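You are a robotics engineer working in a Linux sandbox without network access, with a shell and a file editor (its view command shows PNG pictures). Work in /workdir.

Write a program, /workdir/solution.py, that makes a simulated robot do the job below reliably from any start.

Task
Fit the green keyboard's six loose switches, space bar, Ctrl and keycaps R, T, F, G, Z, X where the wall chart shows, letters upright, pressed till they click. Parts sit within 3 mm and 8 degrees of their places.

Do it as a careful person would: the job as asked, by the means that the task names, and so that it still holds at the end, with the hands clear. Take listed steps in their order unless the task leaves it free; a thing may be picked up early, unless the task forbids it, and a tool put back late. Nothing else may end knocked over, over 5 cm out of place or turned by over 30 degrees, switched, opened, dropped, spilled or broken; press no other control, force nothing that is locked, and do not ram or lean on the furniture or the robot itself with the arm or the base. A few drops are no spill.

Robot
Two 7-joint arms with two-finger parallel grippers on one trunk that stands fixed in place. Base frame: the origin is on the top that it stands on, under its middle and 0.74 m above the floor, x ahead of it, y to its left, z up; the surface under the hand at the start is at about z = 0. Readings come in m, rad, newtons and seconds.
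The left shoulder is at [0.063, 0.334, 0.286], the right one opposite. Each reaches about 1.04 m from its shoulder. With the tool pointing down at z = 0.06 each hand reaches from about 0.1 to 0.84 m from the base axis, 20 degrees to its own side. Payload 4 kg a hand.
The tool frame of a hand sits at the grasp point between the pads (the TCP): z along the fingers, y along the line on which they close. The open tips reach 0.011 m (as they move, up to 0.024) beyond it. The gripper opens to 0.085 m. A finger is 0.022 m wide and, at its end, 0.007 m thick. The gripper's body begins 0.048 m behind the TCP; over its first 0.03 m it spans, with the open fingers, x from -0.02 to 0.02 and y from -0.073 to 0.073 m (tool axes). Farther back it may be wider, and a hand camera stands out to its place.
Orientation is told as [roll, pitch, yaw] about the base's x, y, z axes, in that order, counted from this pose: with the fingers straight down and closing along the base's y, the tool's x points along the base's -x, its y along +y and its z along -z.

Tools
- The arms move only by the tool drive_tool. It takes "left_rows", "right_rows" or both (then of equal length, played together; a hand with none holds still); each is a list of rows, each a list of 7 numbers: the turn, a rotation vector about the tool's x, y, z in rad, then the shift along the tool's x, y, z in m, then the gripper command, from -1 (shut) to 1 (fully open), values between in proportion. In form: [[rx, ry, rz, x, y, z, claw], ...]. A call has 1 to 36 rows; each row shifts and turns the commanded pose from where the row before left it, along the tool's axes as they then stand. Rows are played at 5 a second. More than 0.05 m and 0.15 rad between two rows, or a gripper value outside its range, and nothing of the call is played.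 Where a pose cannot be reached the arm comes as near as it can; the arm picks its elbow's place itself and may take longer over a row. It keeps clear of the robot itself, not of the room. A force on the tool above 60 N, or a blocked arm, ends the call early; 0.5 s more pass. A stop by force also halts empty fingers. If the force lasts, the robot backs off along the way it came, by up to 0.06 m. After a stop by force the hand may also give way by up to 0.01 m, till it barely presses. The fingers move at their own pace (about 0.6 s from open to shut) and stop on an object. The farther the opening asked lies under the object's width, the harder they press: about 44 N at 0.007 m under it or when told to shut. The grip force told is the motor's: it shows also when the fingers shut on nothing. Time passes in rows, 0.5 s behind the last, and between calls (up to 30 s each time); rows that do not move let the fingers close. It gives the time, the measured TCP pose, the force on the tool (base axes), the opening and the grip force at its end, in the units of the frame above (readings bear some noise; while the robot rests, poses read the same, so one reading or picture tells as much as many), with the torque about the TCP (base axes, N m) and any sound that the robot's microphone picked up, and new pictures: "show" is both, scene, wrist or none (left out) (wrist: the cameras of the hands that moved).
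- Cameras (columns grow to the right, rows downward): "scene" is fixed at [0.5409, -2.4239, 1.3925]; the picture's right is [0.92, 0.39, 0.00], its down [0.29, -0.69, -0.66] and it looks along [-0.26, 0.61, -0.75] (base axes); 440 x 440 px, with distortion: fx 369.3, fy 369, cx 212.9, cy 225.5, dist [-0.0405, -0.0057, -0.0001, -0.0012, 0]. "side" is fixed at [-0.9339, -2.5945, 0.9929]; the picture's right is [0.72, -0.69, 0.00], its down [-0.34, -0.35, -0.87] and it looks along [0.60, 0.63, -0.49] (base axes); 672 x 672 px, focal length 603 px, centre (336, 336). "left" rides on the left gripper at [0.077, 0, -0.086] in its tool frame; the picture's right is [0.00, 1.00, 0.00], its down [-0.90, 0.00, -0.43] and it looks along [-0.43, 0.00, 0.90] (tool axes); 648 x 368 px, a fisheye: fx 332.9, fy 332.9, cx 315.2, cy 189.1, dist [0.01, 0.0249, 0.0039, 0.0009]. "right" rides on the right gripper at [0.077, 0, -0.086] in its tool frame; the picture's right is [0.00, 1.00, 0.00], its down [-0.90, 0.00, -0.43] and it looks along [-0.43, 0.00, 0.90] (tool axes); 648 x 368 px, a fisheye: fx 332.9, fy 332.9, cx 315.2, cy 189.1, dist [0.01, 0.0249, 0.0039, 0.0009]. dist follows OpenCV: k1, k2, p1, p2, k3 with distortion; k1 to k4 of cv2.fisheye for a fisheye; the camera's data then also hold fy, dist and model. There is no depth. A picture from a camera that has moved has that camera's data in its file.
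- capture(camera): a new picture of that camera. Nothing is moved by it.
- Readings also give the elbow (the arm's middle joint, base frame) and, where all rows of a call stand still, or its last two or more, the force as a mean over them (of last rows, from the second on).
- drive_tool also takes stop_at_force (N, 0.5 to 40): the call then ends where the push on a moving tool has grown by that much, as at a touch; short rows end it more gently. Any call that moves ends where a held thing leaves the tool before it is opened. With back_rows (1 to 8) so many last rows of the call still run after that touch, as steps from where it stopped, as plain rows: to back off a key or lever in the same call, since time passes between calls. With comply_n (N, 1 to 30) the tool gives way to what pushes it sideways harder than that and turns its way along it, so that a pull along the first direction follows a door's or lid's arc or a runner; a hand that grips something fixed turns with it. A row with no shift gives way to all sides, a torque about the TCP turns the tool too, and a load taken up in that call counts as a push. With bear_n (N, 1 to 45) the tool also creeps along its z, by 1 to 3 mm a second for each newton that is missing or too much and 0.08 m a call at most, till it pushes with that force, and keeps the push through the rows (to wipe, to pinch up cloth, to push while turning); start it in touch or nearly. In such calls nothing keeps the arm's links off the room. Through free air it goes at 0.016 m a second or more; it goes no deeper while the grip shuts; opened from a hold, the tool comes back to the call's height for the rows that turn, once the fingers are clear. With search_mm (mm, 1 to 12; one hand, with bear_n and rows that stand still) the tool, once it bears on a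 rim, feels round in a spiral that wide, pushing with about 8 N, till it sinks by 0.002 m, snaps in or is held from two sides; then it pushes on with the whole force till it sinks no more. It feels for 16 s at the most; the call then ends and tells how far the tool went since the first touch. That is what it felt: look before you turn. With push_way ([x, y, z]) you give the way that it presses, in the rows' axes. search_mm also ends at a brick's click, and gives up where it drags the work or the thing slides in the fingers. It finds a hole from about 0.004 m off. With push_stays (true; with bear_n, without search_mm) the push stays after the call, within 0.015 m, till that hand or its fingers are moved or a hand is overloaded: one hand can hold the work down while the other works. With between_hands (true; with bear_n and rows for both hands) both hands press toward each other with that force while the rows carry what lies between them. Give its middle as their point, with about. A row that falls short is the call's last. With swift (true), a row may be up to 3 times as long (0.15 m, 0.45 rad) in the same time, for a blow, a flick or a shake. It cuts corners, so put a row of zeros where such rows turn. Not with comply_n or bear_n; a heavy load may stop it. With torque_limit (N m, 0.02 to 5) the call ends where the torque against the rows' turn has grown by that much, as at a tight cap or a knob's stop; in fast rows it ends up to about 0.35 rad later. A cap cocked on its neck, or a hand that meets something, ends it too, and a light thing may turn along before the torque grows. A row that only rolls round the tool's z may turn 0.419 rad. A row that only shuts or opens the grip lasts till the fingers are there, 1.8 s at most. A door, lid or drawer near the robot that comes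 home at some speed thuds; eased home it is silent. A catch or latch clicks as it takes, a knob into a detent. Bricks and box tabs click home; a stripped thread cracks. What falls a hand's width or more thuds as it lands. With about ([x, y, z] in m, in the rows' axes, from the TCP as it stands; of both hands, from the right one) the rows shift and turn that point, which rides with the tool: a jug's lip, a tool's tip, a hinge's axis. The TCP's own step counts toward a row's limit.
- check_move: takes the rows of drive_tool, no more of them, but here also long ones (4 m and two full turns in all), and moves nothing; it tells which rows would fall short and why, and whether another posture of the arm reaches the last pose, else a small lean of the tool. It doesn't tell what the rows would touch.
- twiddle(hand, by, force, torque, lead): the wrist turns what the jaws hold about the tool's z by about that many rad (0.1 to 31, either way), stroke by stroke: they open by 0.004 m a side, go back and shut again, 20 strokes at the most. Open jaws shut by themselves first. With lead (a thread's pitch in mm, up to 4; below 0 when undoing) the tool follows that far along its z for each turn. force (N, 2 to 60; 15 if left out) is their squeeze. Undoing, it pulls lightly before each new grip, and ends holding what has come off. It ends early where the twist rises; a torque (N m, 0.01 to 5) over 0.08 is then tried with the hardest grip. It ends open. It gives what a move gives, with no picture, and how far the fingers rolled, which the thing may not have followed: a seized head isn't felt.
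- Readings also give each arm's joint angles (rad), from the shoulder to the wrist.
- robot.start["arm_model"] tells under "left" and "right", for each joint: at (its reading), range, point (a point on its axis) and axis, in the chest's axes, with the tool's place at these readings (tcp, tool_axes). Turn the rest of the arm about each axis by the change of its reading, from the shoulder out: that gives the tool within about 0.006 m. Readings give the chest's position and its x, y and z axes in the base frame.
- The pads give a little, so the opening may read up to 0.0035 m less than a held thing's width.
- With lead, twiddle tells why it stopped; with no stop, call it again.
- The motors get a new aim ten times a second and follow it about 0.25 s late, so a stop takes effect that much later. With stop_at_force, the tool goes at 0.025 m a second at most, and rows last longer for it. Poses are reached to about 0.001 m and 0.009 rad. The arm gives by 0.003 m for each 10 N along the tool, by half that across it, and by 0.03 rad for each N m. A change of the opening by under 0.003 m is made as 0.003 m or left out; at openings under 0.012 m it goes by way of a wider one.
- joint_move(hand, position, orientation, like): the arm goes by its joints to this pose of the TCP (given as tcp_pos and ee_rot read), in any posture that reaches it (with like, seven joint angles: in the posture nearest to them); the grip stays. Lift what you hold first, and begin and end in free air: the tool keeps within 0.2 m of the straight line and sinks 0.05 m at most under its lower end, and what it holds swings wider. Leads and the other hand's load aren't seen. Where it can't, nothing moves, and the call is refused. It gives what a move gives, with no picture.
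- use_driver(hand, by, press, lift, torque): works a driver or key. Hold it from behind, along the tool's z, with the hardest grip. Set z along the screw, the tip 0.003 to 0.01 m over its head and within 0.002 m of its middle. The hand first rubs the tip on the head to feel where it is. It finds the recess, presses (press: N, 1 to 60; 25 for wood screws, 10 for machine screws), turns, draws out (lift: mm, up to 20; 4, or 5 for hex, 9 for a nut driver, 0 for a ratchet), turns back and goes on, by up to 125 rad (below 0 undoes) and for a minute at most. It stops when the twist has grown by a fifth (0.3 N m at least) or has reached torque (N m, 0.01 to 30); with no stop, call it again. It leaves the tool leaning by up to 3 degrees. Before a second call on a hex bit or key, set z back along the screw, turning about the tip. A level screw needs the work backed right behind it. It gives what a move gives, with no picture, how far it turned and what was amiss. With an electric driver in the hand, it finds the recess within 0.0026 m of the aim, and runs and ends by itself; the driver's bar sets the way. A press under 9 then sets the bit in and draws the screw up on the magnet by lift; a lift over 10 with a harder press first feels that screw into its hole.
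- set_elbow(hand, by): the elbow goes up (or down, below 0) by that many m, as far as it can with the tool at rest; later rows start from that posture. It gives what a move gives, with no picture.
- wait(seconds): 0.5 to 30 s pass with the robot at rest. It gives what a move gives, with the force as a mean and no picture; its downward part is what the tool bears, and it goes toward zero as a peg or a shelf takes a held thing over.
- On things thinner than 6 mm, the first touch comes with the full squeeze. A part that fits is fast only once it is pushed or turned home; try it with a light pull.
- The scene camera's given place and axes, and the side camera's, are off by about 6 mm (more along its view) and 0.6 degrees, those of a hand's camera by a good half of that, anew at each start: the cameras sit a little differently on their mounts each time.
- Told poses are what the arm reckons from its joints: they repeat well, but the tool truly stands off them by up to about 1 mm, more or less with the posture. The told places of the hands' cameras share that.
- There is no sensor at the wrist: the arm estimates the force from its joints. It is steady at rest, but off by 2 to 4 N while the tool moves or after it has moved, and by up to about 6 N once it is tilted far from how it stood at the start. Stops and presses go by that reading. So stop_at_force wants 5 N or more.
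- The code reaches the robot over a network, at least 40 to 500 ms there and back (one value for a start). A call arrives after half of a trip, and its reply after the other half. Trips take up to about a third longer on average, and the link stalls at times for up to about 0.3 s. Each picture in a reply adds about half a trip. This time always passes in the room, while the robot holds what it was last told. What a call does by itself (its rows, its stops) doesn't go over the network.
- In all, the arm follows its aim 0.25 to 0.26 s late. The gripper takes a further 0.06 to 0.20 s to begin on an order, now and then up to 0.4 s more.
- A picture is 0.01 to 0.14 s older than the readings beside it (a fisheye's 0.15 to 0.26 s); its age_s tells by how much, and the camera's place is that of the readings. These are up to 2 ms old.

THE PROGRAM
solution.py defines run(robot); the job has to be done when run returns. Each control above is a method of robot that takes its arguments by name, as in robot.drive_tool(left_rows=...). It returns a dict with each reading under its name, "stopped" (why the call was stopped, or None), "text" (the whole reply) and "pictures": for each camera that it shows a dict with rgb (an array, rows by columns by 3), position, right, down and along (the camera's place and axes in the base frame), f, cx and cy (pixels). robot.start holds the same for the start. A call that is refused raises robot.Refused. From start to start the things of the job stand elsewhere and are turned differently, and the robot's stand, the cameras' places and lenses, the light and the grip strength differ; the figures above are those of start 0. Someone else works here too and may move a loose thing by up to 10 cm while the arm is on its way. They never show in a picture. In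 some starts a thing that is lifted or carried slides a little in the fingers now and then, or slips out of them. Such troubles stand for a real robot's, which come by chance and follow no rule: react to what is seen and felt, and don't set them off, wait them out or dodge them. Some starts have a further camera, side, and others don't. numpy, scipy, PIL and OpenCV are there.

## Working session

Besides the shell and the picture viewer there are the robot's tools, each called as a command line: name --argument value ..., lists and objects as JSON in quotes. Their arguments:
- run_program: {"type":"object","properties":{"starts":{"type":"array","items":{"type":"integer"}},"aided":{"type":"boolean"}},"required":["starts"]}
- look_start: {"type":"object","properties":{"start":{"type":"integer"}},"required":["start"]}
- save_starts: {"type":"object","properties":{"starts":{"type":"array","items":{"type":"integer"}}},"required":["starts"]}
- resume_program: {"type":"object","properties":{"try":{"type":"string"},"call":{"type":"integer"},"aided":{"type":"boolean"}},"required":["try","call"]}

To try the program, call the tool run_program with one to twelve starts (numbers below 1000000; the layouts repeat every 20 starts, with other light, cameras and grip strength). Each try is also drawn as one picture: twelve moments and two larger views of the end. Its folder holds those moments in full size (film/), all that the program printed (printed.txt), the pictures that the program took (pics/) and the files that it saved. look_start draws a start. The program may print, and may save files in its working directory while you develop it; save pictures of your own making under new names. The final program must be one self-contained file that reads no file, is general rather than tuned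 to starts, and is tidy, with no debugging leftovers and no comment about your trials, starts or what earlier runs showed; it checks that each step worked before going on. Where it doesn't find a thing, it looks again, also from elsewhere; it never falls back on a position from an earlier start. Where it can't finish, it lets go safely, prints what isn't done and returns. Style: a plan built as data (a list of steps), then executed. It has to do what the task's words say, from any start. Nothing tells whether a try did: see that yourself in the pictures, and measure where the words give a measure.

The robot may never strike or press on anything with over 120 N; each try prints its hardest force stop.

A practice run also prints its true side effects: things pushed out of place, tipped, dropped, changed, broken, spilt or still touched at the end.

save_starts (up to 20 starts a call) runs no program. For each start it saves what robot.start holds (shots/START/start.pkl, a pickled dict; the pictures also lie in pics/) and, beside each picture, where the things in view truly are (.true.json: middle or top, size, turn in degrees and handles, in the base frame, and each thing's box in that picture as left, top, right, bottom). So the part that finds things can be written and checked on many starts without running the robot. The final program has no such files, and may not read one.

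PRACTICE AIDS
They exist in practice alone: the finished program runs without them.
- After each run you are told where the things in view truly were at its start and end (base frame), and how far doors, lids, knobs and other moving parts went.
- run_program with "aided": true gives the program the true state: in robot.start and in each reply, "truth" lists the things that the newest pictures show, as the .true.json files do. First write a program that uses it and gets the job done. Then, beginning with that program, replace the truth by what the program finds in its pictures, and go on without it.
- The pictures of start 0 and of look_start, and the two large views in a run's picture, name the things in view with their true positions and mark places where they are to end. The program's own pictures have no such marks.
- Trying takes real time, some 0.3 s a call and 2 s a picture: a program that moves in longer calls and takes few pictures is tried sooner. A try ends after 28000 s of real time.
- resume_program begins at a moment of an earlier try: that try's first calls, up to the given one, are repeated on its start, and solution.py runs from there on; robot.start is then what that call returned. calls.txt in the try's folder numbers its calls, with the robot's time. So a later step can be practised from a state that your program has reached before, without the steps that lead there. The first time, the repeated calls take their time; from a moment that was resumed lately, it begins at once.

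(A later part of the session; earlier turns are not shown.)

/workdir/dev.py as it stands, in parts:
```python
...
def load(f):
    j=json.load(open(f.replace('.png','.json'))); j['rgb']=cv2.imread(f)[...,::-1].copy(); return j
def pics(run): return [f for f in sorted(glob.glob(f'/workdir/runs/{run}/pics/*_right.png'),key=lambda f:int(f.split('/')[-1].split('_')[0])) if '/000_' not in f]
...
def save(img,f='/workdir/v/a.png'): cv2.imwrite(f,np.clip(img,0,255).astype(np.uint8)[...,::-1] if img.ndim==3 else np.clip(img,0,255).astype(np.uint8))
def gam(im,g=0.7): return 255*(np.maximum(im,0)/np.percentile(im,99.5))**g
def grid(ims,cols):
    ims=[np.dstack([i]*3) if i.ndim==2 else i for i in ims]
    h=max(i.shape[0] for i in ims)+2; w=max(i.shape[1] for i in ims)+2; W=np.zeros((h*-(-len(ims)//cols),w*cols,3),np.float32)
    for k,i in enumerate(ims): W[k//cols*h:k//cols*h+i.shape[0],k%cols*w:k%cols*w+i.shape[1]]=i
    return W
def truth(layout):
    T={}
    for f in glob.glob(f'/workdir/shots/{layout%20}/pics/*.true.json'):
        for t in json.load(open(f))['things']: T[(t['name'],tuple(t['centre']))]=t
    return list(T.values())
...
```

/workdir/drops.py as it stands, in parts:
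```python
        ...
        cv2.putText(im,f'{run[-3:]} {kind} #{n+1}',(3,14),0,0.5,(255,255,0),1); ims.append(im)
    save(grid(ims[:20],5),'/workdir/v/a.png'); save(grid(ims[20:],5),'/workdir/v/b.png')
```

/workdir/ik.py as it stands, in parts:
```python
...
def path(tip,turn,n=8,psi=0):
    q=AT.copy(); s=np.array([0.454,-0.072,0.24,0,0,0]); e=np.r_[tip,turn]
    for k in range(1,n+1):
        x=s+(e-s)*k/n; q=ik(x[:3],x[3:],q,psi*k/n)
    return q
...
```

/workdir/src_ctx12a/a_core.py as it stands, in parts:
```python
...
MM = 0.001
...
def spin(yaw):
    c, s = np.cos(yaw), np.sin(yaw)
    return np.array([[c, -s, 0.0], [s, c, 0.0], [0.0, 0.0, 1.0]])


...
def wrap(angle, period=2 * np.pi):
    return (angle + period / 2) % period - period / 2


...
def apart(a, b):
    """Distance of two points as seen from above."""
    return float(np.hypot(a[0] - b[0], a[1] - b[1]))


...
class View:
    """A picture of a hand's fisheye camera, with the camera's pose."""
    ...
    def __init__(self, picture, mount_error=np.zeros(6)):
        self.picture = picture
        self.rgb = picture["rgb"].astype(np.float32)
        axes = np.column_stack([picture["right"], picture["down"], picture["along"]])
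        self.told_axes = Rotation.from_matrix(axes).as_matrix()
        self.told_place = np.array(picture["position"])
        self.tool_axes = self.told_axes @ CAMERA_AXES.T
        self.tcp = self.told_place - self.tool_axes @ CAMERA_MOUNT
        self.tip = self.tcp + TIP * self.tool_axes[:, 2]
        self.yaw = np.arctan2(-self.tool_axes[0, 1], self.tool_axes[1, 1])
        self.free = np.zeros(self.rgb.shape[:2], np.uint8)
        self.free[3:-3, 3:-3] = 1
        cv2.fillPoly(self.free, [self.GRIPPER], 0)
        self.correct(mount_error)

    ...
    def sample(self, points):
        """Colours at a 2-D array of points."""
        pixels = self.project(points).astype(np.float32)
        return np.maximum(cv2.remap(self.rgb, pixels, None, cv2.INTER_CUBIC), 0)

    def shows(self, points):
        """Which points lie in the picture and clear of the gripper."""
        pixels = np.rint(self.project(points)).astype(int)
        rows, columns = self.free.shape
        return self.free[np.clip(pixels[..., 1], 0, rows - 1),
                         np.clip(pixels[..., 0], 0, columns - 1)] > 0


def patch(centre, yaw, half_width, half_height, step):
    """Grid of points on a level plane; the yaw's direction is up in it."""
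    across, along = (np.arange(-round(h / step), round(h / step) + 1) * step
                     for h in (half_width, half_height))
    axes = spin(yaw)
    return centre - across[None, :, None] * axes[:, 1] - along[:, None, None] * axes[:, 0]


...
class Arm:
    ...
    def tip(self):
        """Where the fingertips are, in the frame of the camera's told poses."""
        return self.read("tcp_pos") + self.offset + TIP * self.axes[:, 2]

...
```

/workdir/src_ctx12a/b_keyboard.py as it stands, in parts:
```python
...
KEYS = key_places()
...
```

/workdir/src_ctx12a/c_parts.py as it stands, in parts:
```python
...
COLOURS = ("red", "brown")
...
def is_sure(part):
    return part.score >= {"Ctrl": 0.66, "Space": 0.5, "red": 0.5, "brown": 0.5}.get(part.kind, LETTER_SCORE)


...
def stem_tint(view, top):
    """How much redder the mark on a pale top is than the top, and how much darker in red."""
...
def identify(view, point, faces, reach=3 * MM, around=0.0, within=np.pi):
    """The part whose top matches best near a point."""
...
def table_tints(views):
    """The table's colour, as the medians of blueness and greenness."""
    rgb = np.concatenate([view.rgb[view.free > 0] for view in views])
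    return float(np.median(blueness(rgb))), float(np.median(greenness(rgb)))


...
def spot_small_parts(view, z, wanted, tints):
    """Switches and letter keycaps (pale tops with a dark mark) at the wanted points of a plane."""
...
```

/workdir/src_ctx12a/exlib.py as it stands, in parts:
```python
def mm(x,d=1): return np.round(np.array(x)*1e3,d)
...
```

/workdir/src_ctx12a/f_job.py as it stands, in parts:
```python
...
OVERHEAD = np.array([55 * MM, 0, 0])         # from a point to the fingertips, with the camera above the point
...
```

View /workdir/runs/032_start188/film.png

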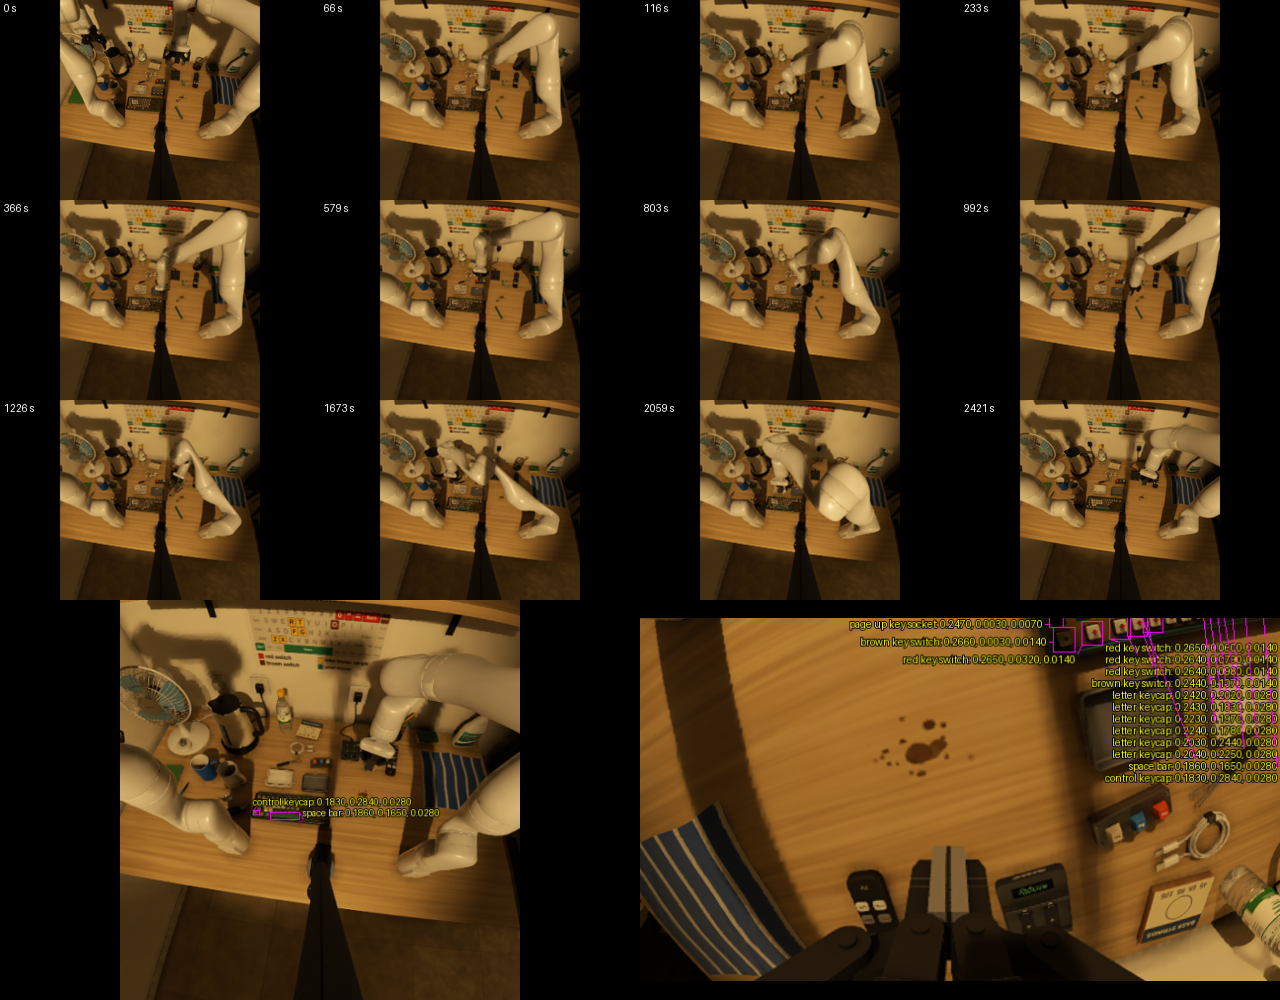

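```bash
cd /workdir; cat > /tmp/v7.py <<'E'
from dev import *
rows=[]
for run,home in (('032_start188',(0.266,0.003)),('032_start190',(0.272,-0.001)),('032_start184',(0.32,-0.1)),('032_start187',(0.266,-0.052))):
    P=pics(run); V=[View(load(f)) for f in P[-14:]]
    v=min(V,key=lambda v:apart(v.place,home))
    p=identify(v,np.array([*home,0.0205]),['switch'],7*MM)
    rows.append(gam(v.sample(patch(p.top,0.03,0.012,0.012,0.00008))))
    print(run,p.kind,round(p.score,2))
# loose switches in the tray, close
for run in ('032_start188','032_start190','032_start184','032_start187'):
    P=pics(run); V=[View(load(f)) for f in P[11:14]]; v=V[0]
    ps=[p for p in spot_small_parts(v,14*MM,lambda q:q[0]>v.tip[0]-0.09 and apart(q,v.place)<0.04,table_tints([View(load(f)) for f in P[1:5]])) if p.kind in COLOURS]
    if ps:
        p=min(ps,key=lambda p:apart(p.top,v.place)); rows.append(gam(v.sample(patch(p.top,wrap(p.yaw,np.pi/2),0.012,0.012,0.00008))))
save(grid(rows,4))
ims=[gam(View(load(pics(r)[-3])).rgb)[::-1,::-1] for r in ('032_start188','032_start182','032_start190','032_start180')]
save(grid(ims,2),'/workdir/v/b.png')
E
python /tmp/v7.py; grep -h -A14 '"red key switch"' shots/0/pics/000_right.true.json | head -40
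```

```text
032_start188 brown 0.87
032_start190 brown 0.94
032_start184 brown 0.87
032_start187 brown 0.88
{"time_s": 0.0, "things": [{"name": "red key switch", "centre": [0.388, 0.069, 0.01], "size": [0.016, 0.016, 0.011], "yaw": -118.0, "tilt": 0, "foot_top_z": [0.004, 0.015], "box": [435, 51, 456, 72]}, {"name": "red key switch", "centre": [0.392, 0.035, 0.01], "size": [0.016, 0.016, 0.011], "yaw": -96.0, "tilt": 0, "foot_top_z": [0.004, 0.015], "box": [406, 54, 424, 72]}, {"name": "red key switch", "centre": [0.398, 0.003, 0.01], "size": [0.016, 0.016, 0.011], "yaw": -85.0, "tilt": 0, "foot_top_z": [0.004, 0.015], "box": [377, 58, 393, 75]}, {"name": "red key switch", "centre": [0.42, 0.073, 0.01], "size": [0.016, 0.016, 0.011], "yaw": -69.0, "tilt": 0, "foot_top_z": [0.004, 0.015], "box": [437, 82, 455, 100]}, {"name": "brown key switch", "centre": [0.424, 0.042, 0.01], "size": [0.016, 0.016, 0.011], "yaw": -72.0, "tilt": 0, "foot_top_z": [0.004, 0.015], "box": [410, 84, 429, 102]}, {"name": "brown key switch", "centre": [0.429, 0.006, 0.01], "size": [0.016, 0.016, 0.011], "yaw": -74.0, "tilt": 0, "foot_top_z": [0.004, 0.015], "box": [378, 88, 395, 105]}, {"name": "letter keycap", "centre": [0.384, 0.22, 0.009], "size": [0.016, 0.016, 0.01], "yaw": -73.0, "tilt": 0, "foot_top_z": [0.004, 0.014], "box": [545, 61, 563, 82]}, {"name": "letter keycap", "centre": [0.38, 0.184, 0.009], "size": [0.016, 0.016, 0.01], "yaw": -99.0, "tilt": 0, "foot_top_z": [0.004, 0.014], "box": [522, 55, 542, 75]}, {"name": "letter keycap", "centre": [0.379, 0.151, 0.009], "size": [0.016, 0.016, 0.01], "yaw": -78.0, "tilt": 0, "foot_top_z": [0.004, 0.014], "box": [500, 51, 519, 70]}, {"name": "letter keycap", "centre": [0.419, 0.217, 0.009], "size": [0.016, 0.016, 0.01], "yaw": -93.0, "tilt":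 0, "foot_top_z": [0.004, 0.014], "box": [539, 91, 557, 108]}, {"name": "letter keycap", "centre": [0.417, 0.182, 0.009], "size": [0.016, 0.016, 0.01], "yaw": -77.0, "tilt": 0, "foot_top_z": [0.004, 0.014], "box": [518, 86, 535, 105]}, {"name": "letter keycap", "centre": [0.413, 0.146, 0.009], "size": [0.016, 0.016, 0.01], "yaw": -84.0, "tilt": 0, "foot_top_z": [0.004, 0.014], "box": [493, 80, 511, 98]}, {"name": "space bar", "centre": [0.442, -0.115, 0.005], "size": [0.116, 0.022, 0.01], "yaw": -39.0, "tilt": 0, "foot_top_z": [0.0, 0.01], "box": [238, 56, 310, 151]}, {"name": "control keycap", "centre": [0.331, -0.145, 0.005], "size": [0.022, 0.017, 0.01], "yaw": 2.0, "tilt": 0, "foot_top_z": [0.0, 0.01], "box": [230, -8, 253, 15]}, {"name": "kettle lid", "centre": [0.611, 0.404, 0.215], "handles": [[0.61, 0.421, 0.238]], "moves": "turns", "axis": [1.0, 0.0, 0.0], "pivot": [0.61, 0.346, 0.215], "now": -0.0, "shut_open": [0.0, 82.0], "box": [663, 282, 711, 352]}, {"name": "kettle", "centre": [0.61, 0.376, 0.114], "size": [0.219, 0.156, 0.196], "yaw": -90.0, "tilt": 0, "foot_top_z": [0.016, 0.212], "handles": [[0.61, 0.283, 0.129]], "box": [550, 187, 717, 382]}]}
```

View /workdir/v/a.png

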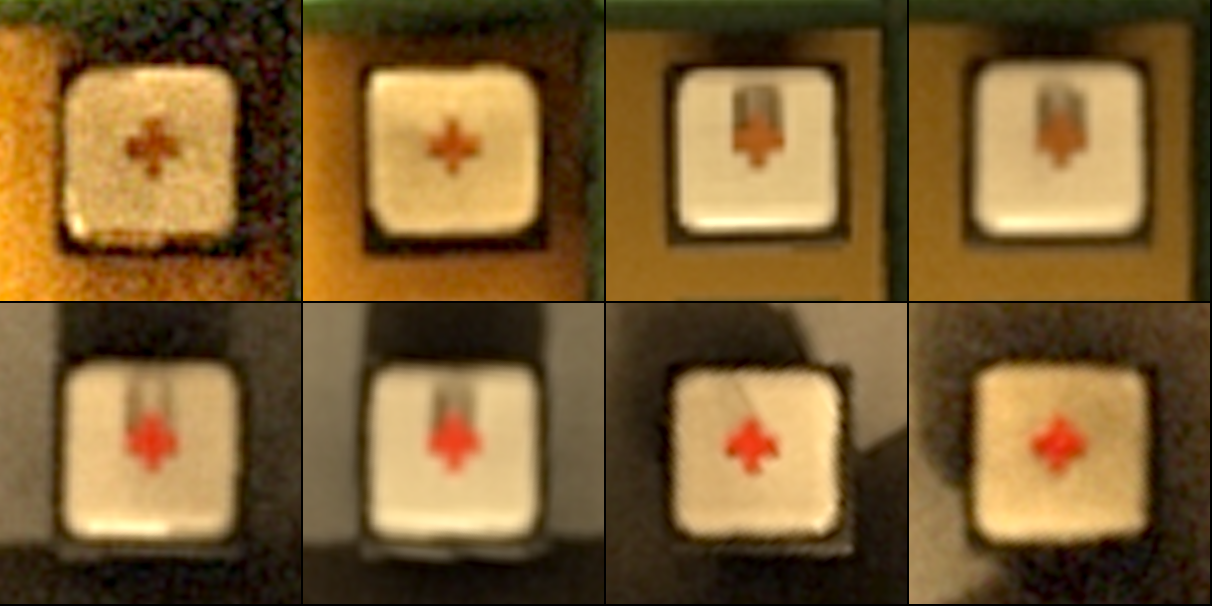

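View /workdir/v/b.png

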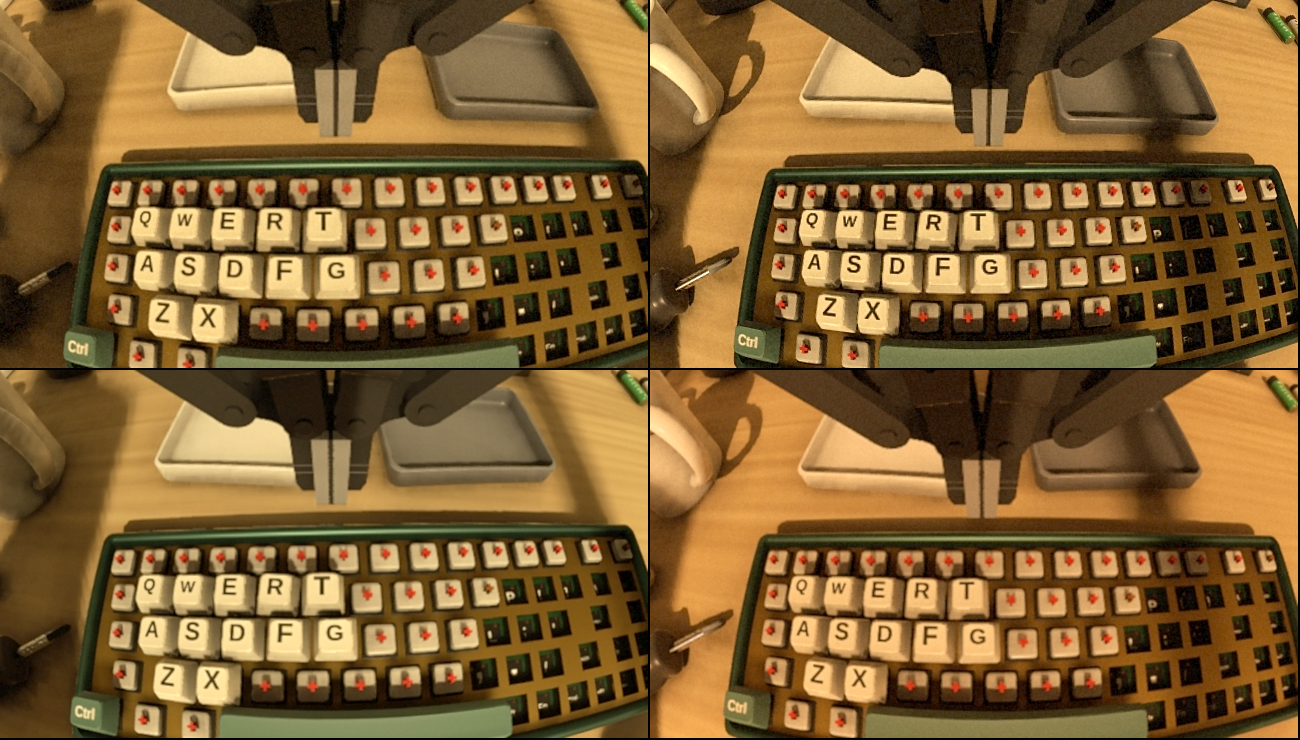

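```bash
cd /workdir; cat > /tmp/m32.py <<'E'
from dev import *
# true end places of run 032 (mm, degrees): 4 red, 2 brown, R T F G Z X, Space, Ctrl; then the Home socket
D={179:"267 6 -87,266 44 -87,267 25 -87,269 -23 -87,270 -51 -87,246 52 -87,242 147 -89,243 128 -88,223 142 -88,224 123 -87,202 188 -87,203 169 -87,186 109 -91,181 227 -90,270 -51 0",
180:"314 45 -88,315 26 -88,317 -22 -88,316 7 -88,318 -50 -88,295 53 -88,291 148 -89,292 129 -87,272 143 -87,273 124 -87,251 189 -90,252 170 -88,235 110 -91,230 229 -90,318 -50 0",
181:"313 -7 -88,314 -26 -88,315 -45 -88,316 -74 -88,317 -102 -88,294 2 -88,290 97 -86,291 78 -88,272 91 -88,272 72 -88,251 138 -88,252 119 -89,235 59 89,230 178 -91,317 -102 0",
182:"265 44 -88,268 -23 -88,266 25 -88,267 6 -88,269 -51 -88,246 53 -88,242 148 -93,243 129 -88,224 142 -88,224 123 -88,203 189 -89,203 170 -88,187 110 89,182 228 -91,269 -51 0",
183:"316 -25 -87,315 -6 -87,317 -44 -87,318 -72 -87,319 -101 -87,296 3 -87,291 98 -87,292 79 -88,273 92 -88,273 73 -87,251 139 -88,252 120 -88,236 60 -90,231 178 -90,319 -101 0",
184:"316 -5 -87,317 -24 -87,317 -43 -87,319 -71 -87,320 -100 -87,296 4 -87,292 99 -86,293 80 -88,273 93 -87,274 74 -87,252 140 -87,253 121 -87,237 61 89,231 179 -91,320 -100 0",
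185:"264 -5 -88,264 -24 -88,265 -43 -88,266 -72 -88,267 -100 -88,244 3 -88,241 98 -87,242 79 -88,222 93 -88,223 74 -88,201 140 -87,202 121 -90,185 61 -91,181 179 -91,267 -100 0",
186:"316 -8 -88,317 -27 -87,318 -46 -87,319 -74 -87,320 -102 -88,297 1 -87,292 96 -88,293 77 -88,274 90 -88,274 71 -88,253 137 -88,253 118 -87,237 58 89,232 177 -90,320 -102 0",
187:"263 43 -88,263 24 -88,264 5 -88,265 -23 -88,266 -52 -88,243 52 -88,240 147 -89,241 128 -90,221 141 -88,222 122 -90,201 188 -89,201 169 -90,184 109 88,180 228 -91,266 -52 0",
188:"265 60 -89,264 79 -89,264 98 -89,265 32 -89,244 107 -89,266 3 -179,242 202 -89,243 183 -89,223 197 -89,224 178 -89,203 244 -88,204 225 -89,186 165 88,183 284 -91,266 3 0",
189:"315 -6 -88,316 -25 -88,317 -44 -88,318 -72 -88,319 -101 -88,296 3 -88,292 98 -88,293 79 -89,273 93 -89,274 74 -88,253 139 -88,253 120 -88,237 60 89,232 179 -91,319 -101 0",
190:"269 56 -87,268 75 -87,267 94 -87,270 27 -87,248 102 -87,272 -1 -87,243 197 -92,244 178 -88,224 192 -89,225 173 -88,203 238 -89,204 219 -88,188 159 -91,182 277 -90,272 -1 0"}
for n,s in D.items():
    a=np.array([x.split() for x in s.split(',')],float); home=a[-1,:2]; a=a[:-1]
    a=np.vstack([a[:4][np.argsort(-a[:4,1])],a[4:6][np.argsort(-a[4:6,1])],a[6:]])
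    names=['0','-','=','Back','O','Home',*'RTFGZX','Space','Ctrl']
    own=np.array([KEYS[k]-KEYS['Home'] for k in names])/MM
    yaw=min(np.radians(np.arange(0,5,0.05)),key=lambda y:np.sum(((own@spin(y).T)[:6,:2]+home-a[:6,:2])**2))
    d=np.linalg.norm((own@spin(yaw).T)[:,:2]+home-a[:,:2],axis=1)
    t=wrap(a[:,2]+90-np.degrees(yaw),360); t[12]=wrap(t[12],180)
    print(n,'worst shift %.1f mm (%s)'%(d.max(),names[d.argmax()]),' worst turn %.0f deg (%s)'%(abs(t).max(),names[abs(t).argmax()]))
E
python /tmp/m32.py; cat runs/032_start180/printed.txt; python - <<'E'
import sys; sys.path.insert(0,'/workdir')
from dev import *
P=pics('032_start180'); print(len(P))
for i,f in enumerate(P[10:150],10):
    j=json.load(open(f.replace('.png','.json'))); print(i,mm(j['position'],0).astype(int).tolist(),end='; ')
E
```

```text
179 worst shift 1.6 mm (Ctrl)  worst turn 4 deg (Space)
180 worst shift 1.4 mm (Z)  worst turn 3 deg (Space)
181 worst shift 1.0 mm (X)  worst turn 3 deg (Space)
182 worst shift 1.2 mm (Ctrl)  worst turn 5 deg (R)
183 worst shift 1.4 mm (Z)  worst turn 2 deg (Space)
184 worst shift 0.7 mm (Ctrl)  worst turn 4 deg (Space)
185 worst shift 1.5 mm (Ctrl)  worst turn 3 deg (Space)
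186 worst shift 1.8 mm (G)  worst turn 3 deg (Space)
187 worst shift 1.1 mm (Z)  worst turn 4 deg (Space)
188 worst shift 0.9 mm (X)  worst turn 90 deg (Home)
189 worst shift 0.8 mm (Z)  worst turn 3 deg (Space)
190 worst shift 1.3 mm (Ctrl)  worst turn 5 deg (R)
fit the red switch on -: the right arm stopped: stopped in row 7 (right hand): the held thing left the tool
fit the red switch on Back: the jaws closed on nothing
fit the red switch on Back: the jaws closed on nothing
fit the red switch on Back: the jaws closed on nothing
fit the red switch on Back: the jaws closed on nothing
fit the red switch on Back: the jaws closed on nothing
All parts are fitted.
233
10 [353, 15, 154]; 11 [368, 69, 161]; 12 [320, 105, 155]; 13 [241, 40, 146]; 14 [295, 42, 160]; 15 [372, 34, 160]; 16 [317, 43, 156]; 17 [240, 21, 146]; 18 [296, 25, 210]; 19 [285, -44, 210]; 20 [246, -19, 210]; 21 [286, 10, 210]; 22 [246, 40, 210]; 23 [286, 70, 210]; 24 [246, 96, 210]; 25 [294, 5, 160]; 26 [333, -200, 270]; 27 [173, -200, 270]; 28 [377, -168, 160]; 29 [376, -168, 160]; 30 [377, -168, 161]; 31 [372, -169, 161]; 32 [337, -117, 152]; 33 [314, 102, 146]; 34 [371, 81, 147]; 35 [278, 91, 146]; 36 [295, 25, 158]; 37 [400, 71, 160]; 38 [349, 43, 156]; 39 [241, 2, 145]; 40 [263, 58, 145]; 41 [253, -34, 145]; 42 [296, 4, 160]; 43 [296, 24, 210]; 44 [285, -46, 210]; 45 [246, -20, 210]; 46 [285, 9, 210]; 47 [246, 40, 210]; 48 [286, 70, 210]; 49 [246, 94, 210]; 50 [416, 24, 210]; 51 [406, -46, 209]; 52 [366, -21, 210]; 53 [406, 8, 210]; 54 [366, 40, 210]; 55 [406, 69, 210]; 56 [366, 94, 210]; 57 [176, 25, 210]; 58 [166, -44, 210]; 59 [126, -20, 210]; 60 [166, 10, 210]; 61 [126, 40, 210]; 62 [167, 71, 210]; 63 [126, 95, 210]; 64 [322, -2, 160]; 65 [333, -200, 269]; 66 [173, -200, 270]; 67 [296, 26, 209]; 68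 [286, -44, 209]; 69 [246, -20, 209]; 70 [286, 11, 209]; 71 [247, 41, 209]; 72 [287, 70, 210]; 73 [247, 95, 209]; 74 [417, 25, 209]; 75 [406, -45, 209]; 76 [367, -20, 209]; 77 [407, 10, 209]; 78 [367, 40, 209]; 79 [408, 70, 209]; 80 [365, 95, 210]; 81 [175, 26, 210]; 82 [164, -44, 211]; 83 [125, -18, 210]; 84 [165, 11, 211]; 85 [126, 41, 210]; 86 [166, 72, 210]; 87 [125, 96, 210]; 88 [197, 32, 160]; 89 [332, -199, 269]; 90 [172, -198, 269]; 91 [296, 26, 210]; 92 [286, -44, 211]; 93 [245, -19, 210]; 94 [286, 12, 211]; 95 [246, 42, 211]; 96 [286, 71, 211]; 97 [246, 97, 211]; 98 [415, 24, 210]; 99 [405, -45, 210]; 100 [365, -21, 210]; 101 [405, 10, 210]; 102 [365, 39, 210]; 103 [405, 70, 209]; 104 [366, 95, 210]; 105 [175, 25, 210]; 106 [165, -44, 210]; 107 [125, -20, 210]; 108 [166, 10, 210]; 109 [126, 41, 210]; 110 [166, 70, 210]; 111 [126, 96, 211]; 112 [333, -1, 159]; 113 [331, -200, 269]; 114 [173, -199, 270]; 115 [296, 26, 211]; 116 [286, -45, 210]; 117 [246, -20, 211]; 118 [287, 10, 211]; 119 [247, 41, 210]; 120 [287, 70, 211]; 121 [247, 96, 211]; 122 [416, 24, 210]; 123 [405, -46, 210]; 124 [365, -21, 210]; 125 [406, 9, 210]; 126 [366, 39, 210]; 127 [406, 70, 210]; 128 [366, 95, 210]; 129 [176, 25, 210]; 130 [165, -45, 210]; 131 [126, -19, 210]; 132 [166, 10, 210]; 133 [126, 41, 210]; 134 [167, 71, 210]; 135 [126, 96, 210]; 136 [424, -45, 159]; 137 [332, -201, 270]; 138 [172, -200, 269]; 139 [295, 25, 210]; 140 [285, -46, 210]; 141 [245, -20, 210]; 142 [286, 10, 210]; 143 [246, 40, 210]; 144 [286, 70, 210]; 145 [246, 95, 210]; 146 [416, 24, 210]; 147 [405, -46, 210]; 148 [366, -21, 211]; 149 [405, 10, 210]; 
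```

```bash
cd /workdir; cat > /tmp/v8.py <<'E'
from dev import *
P=pics('032_start180')
for i,f in enumerate(P[150:185],150):
    j=json.load(open(f.replace('.png','.json'))); print(i,mm(j['position'],0).astype(int).tolist(),end='; ')
ims=[]
for i in (11,15,18,25,37,42,43,50):
    im=np.ascontiguousarray(gam(View(load(P[i])).rgb)); cv2.putText(im,str(i),(8,26),0,0.9,(255,255,0),2); ims.append(im)
save(grid(ims,2))
E
python /tmp/v8.py
```

```text
150 [365, 39, 211]; 151 [405, 69, 210]; 152 [366, 95, 210]; 153 [176, 25, 210]; 154 [165, -45, 211]; 155 [126, -20, 210]; 156 [166, 10, 211]; 157 [126, 40, 211]; 158 [166, 70, 211]; 159 [126, 96, 211]; 160 [360, 42, 160]; 161 [332, -201, 270]; 162 [173, -200, 270]; 163 [377, 2, 160]; 164 [403, 41, 160]; 165 [352, 19, 155]; 166 [244, -55, 145]; 167 [298, -52, 160]; 168 [408, 6, 160]; 169 [356, -15, 155]; 170 [220, 49, 145]; 171 [275, 51, 159]; 172 [377, 2, 159]; 173 [322, -3, 154]; 174 [242, -27, 144]; 175 [297, -25, 159]; 176 [453, -101, 158]; 177 [376, 81, 272]; 178 [254, 221, 270]; 179 [123, 102, 270]; 180 [253, 1, 270]; 181 [132, -118, 269]; 182 [262, -219, 269]; 183 [393, -120, 269]; 184 [495, -51, 159]; 
```

View /workdir/v/a.png

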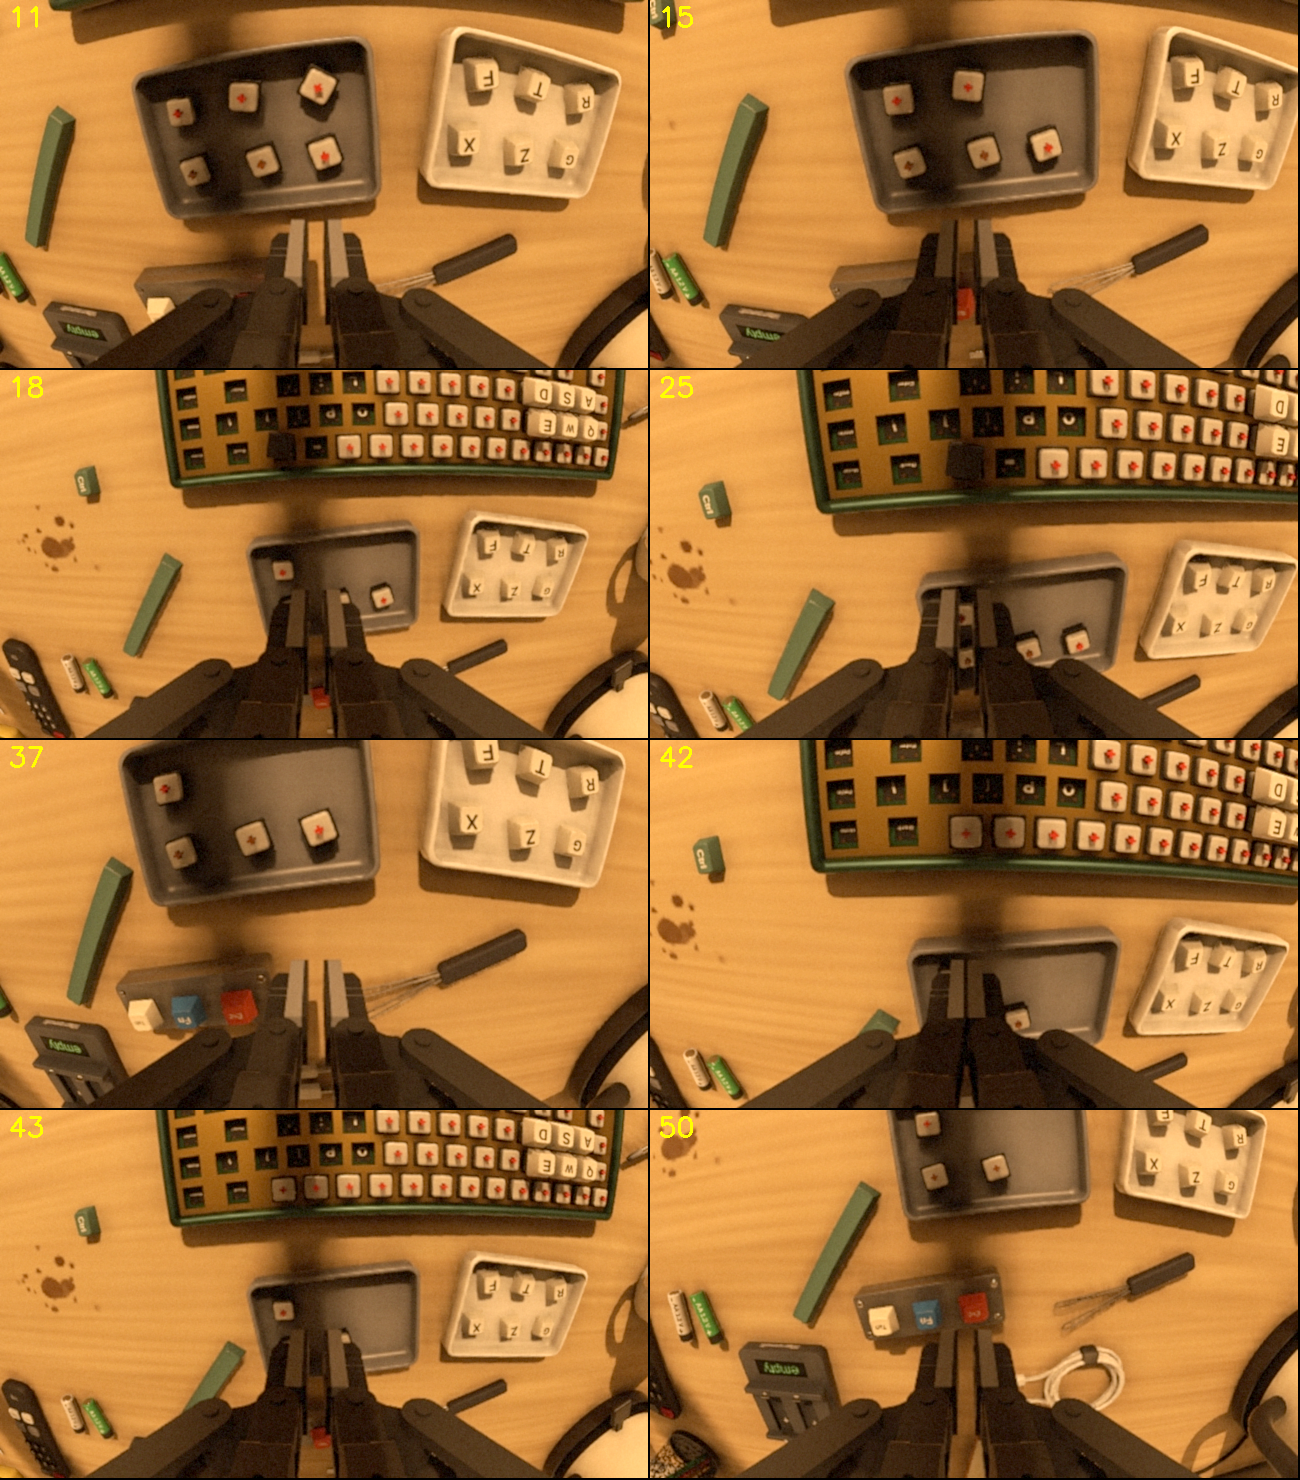

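```bash
cd /workdir; cat > /tmp/v9.py <<'E'
from dev import *
import solution as S
for run in ('032_start180',):
    P=pics(run); V=[View(load(f)) for f in P[1:5]]; t=table_tints(V)
    for v in V:
        print([(p.kind,mm(p.top,0)[:2].astype(int).tolist(),round(p.score,2)) for p in spot_small_parts(v,14*MM,lambda q:0.37<q[0]<0.45 and -0.02<q[1]<0.09,t)])
ims=[]
P=pics('032_start183')
for i,f in enumerate(P[10:40],10):
    j=json.load(open(f.replace('.png','.json'))); print(i,f.split('/')[-1][:4],mm(j['position'],0).astype(int).tolist(),end='; ')
for i in (11,12,13,14,15,16):
    im=np.ascontiguousarray(gam(View(load(P[i])).rgb)); cv2.putText(im,str(i),(8,26),0,0.9,(255,255,0),2); ims.append(im)
save(grid(ims,2))
E
python /tmp/v9.py; echo; sed -n 18,45p runs/032_start183/calls.txt | cut -c1-200
```

```text
[('brown', [429, 2], 0.86), ('brown', [424, 38], 0.62), ('red', [420, 68], 0.76), ('brown', [398, -1], 0.86), ('red', [393, 30], 0.62), ('red', [389, 64], 0.73)]
[]
[('red', [397, 2], 0.69), ('red', [392, 35], 0.81)]
[('brown', [430, 7], 0.79), ('brown', [425, 43], 0.87), ('red', [421, 73], 0.87), ('red', [399, 3], 0.79), ('red', [393, 36], 0.92), ('red', [389, 70], 0.88)]
10 018_ [352, -32, 154]; 11 023_ [360, -45, 162]; 12 025_ [308, -18, 156]; 13 045_ [359, -46, 211]; 14 046_ [349, -116, 211]; 15 047_ [309, -91, 211]; 16 049_ [349, -60, 210]; 17 050_ [309, -30, 211]; 18 051_ [349, 0, 210]; 19 052_ [309, 24, 211]; 20 054_ [358, -48, 160]; 21 056_ [358, -47, 160]; 22 057_ [309, -20, 155]; 23 075_ [238, -8, 146]; 24 083_ [293, -6, 161]; 25 096_ [364, -12, 161]; 26 097_ [329, 41, 156]; 27 115_ [238, -26, 145]; 28 123_ [294, -25, 160]; 29 135_ [356, -79, 160]; 30 136_ [302, -65, 156]; 31 152_ [239, -46, 146]; 32 163_ [296, -43, 161]; 33 175_ [396, -16, 160]; 34 176_ [342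, -24, 156]; 35 194_ [397, -16, 211]; 36 195_ [386, -85, 211]; 37 196_ [346, -61, 211]; 38 197_ [387, -31, 211]; 39 198_ [346, 0, 211]; 
18 69.5 s drive_tool
19 71.0 s drive_tool
20 71.8 s drive_tool
21 73.2 s drive_tool
22 74.3 s drive_tool
23 75.3 s drive_tool
24 76.4 s drive_tool
25 77.4 s drive_tool
26 78.4 s drive_tool
27 80.1 s drive_tool
28 81.1 s drive_tool
29 82.1 s drive_tool
30 84.0 s drive_tool
31 85.8 s drive_tool
32 87.3 s drive_tool
33 89.7 s drive_tool
34 91.4 s drive_tool
35 92.9 s drive_tool
36 94.4 s drive_tool
37 95.9 s drive_tool
38 97.4 s drive_tool
39 99.0 s drive_tool
40 117.3 s drive_tool
41 120.7 s drive_tool
42 124.6 s drive_tool
43 125.9 s drive_tool
44 127.3 s drive_tool
45 128.2 s drive_tool
```

View /workdir/v/a.png

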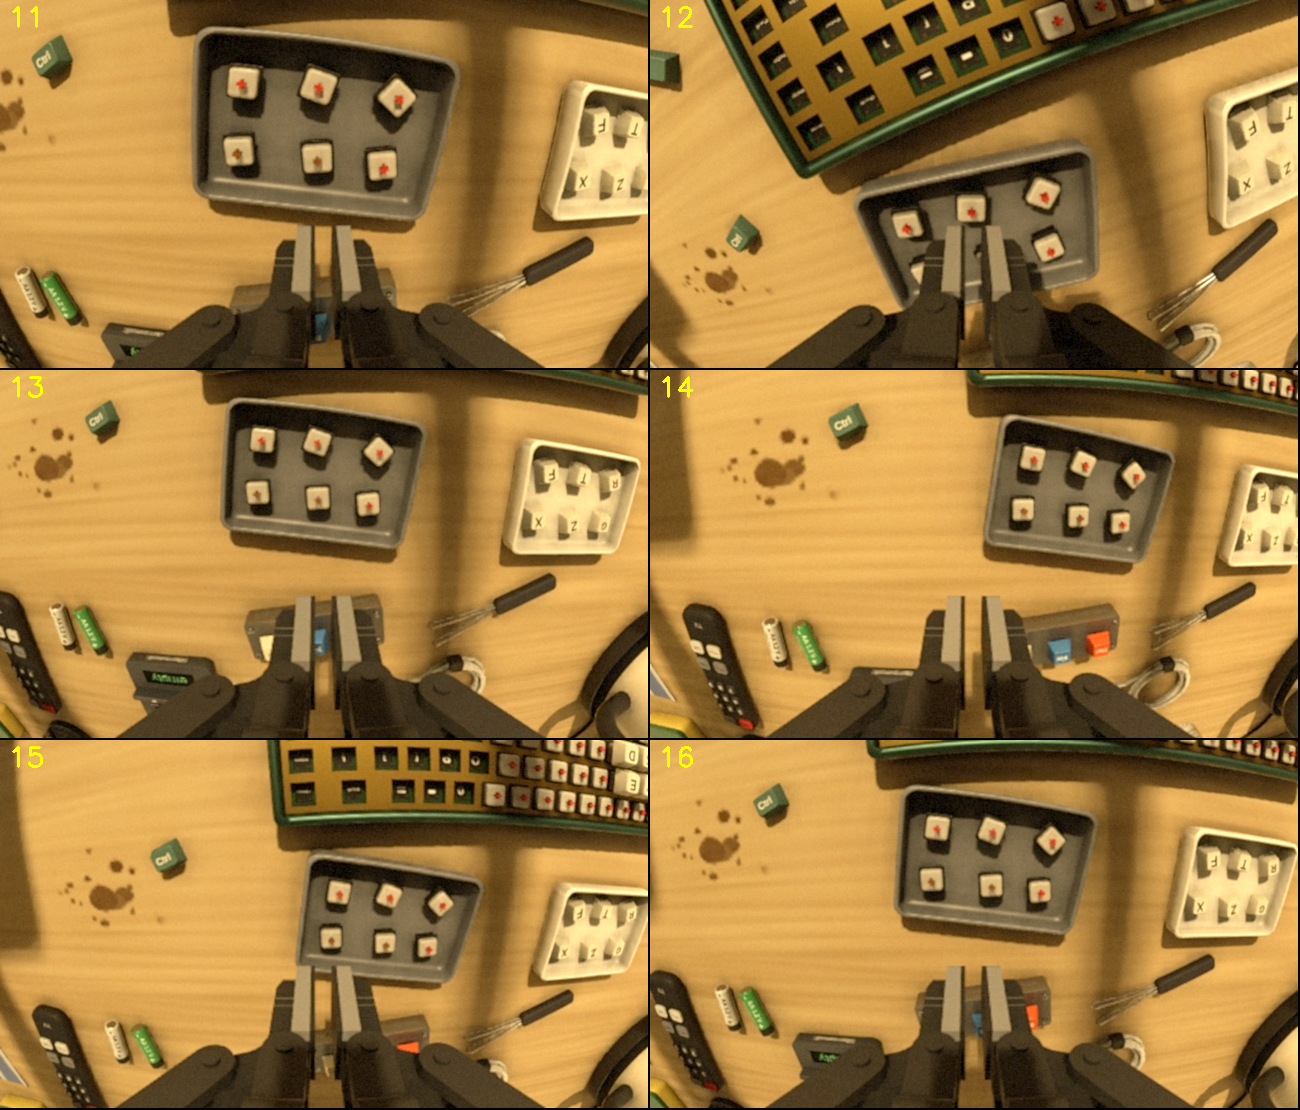

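```bash
cd /workdir; cat > /tmp/v10.py <<'E'
from dev import *
from multiprocessing import Pool
def work(run):
    n=int(run.split('start')[1]); T=[t for t in truth(n) if t['name'].endswith('key switch')]
    P=pics(run); out=[]
    for i,f in enumerate(P[11:60],11):
        v=View(load(f))
        if abs(v.tip[2]-0.05)>0.004 and abs(v.tip[2]-0.045)>0.003: continue
        for t in T:
            c=np.array([*t['centre'][:2],0.0148])
            if apart(v.tip-spin(v.yaw)@OVERHEAD,c)<0.006 and abs(v.tip[2]-0.05)<0.004:
                p=identify(v,c,['switch'],8*MM)
                if is_sure(p):
                    a,b=stem_tint(v,p.top); out.append((t['name'][:3],round(a-b,2),round(a,2),round(b,2),run,i))
    return out
runs=[f.split('/')[-1] for f in sorted(glob.glob('/workdir/runs/03[12]_*'))]
R=sum(Pool(6).map(work,runs),[])
for k in ('red','bro'):
    r=sorted([x for x in R if x[0]==k],key=lambda x:x[1]); print(k,len(r),'median',r[len(r)//2][1]); print(' ',r[:6] if k=='red' else r[-6:])
E
python /tmp/v10.py
```

```text
red 100 median 1.22
  [('red', 0.78, 0.91, 0.13, '031_start176', 15), ('red', 1.0, 1.02, 0.02, '031_start171', 11), ('red', 1.02, 1.07, 0.05, '031_start171', 15), ('red', 1.03, 1.06, 0.04, '031_start171', 19), ('red', 1.03, 1.06, 0.03, '032_start181', 11), ('red', 1.03, 1.02, -0.02, '032_start182', 27)]
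bro 43 median 0.08
  [('bro', 0.15, 0.57, 0.42, '031_start169', 28), ('bro', 0.15, 0.54, 0.39, '032_start182', 35), ('bro', 0.15, 0.58, 0.42, '032_start184', 27), ('bro', 0.16, 0.47, 0.31, '031_start176', 31), ('bro', 0.23, 0.55, 0.32, '032_start182', 31), ('bro', 0.28, 0.64, 0.36, '031_start173', 34)]
```

```bash
cd /workdir; cat >> /tmp/v10.py <<'E'
runs=[f.split('/')[-1] for f in sorted(glob.glob('/workdir/runs/02[2-9]_*')+glob.glob('/workdir/runs/030_*'))]
def safe(r):
    try: return work(r)
    except Exception: return []
R=sum(Pool(6).map(safe,runs),[])
for k in ('red','bro'):
    r=sorted([x for x in R if x[0]==k],key=lambda x:x[1]); print('older',k,len(r)); print(' ',r[:6] if k=='red' else r[-6:])
def far(run):
    n=int(run.split('start')[1]); T=[t for t in truth(n) if t['name'].endswith('key switch')]
    V=[View(load(f)) for f in pics(run)[1:5]]; out=[]
    for t in {tuple(t['centre']):t for t in T}.values():
        c=np.array([*t['centre'][:2],0.0148]); ps=[(identify(v,c,['switch'],9*MM),v) for v in V if v.shows(c)]
        ps=[x for x in ps if is_sure(x[0])]
        if ps:
            p,v=max(ps,key=lambda x:x[0].score); a,b=stem_tint(v,p.top); out.append((t['name'][:3],a-b))
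    return out
F=sum(Pool(6).map(far,[f.split('/')[-1] for f in sorted(glob.glob('/workdir/runs/03[12]_*'))]),[])
for k in ('red','bro'):
    a=np.array([x[1] for x in F if x[0]==k]); print('survey',k,len(a),np.percentile(a,[0,5,25,50,95,100]).round(2),(a>0.35).sum(),(a>0.5).sum())
E
python /tmp/v10.py | tail -6
```

```text
older red 214
  [('red', 0.69, 0.98, 0.28, '023_start62', 11), ('red', 0.95, 0.94, -0.01, '027_start139', 13), ('red', 0.96, 0.99, 0.03, '029_start160', 24), ('red', 1.0, 1.01, 0.01, '029_start162', 11), ('red', 1.0, 1.14, 0.14, '030_start112', 40), ('red', 1.01, 1.04, 0.02, '025_start100', 28)]
older bro 70
  [('bro', 0.15, 0.57, 0.43, '025_start106', 35), ('bro', 0.16, 0.5, 0.34, '025_start102', 45), ('bro', 0.16, 0.55, 0.38, '025_start107', 39), ('bro', 0.26, 0.59, 0.33, '022_start60', 32), ('bro', 0.27, 0.52, 0.25, '023_start62', 54), ('bro', 0.31, 0.52, 0.21, '026_start116', 25)]
survey red 96 [-0.1   0.28  0.51  0.62  1.    1.13] 90 78
survey bro 48 [-0.39 -0.35 -0.22 -0.16  0.01  0.05] 0 0
```

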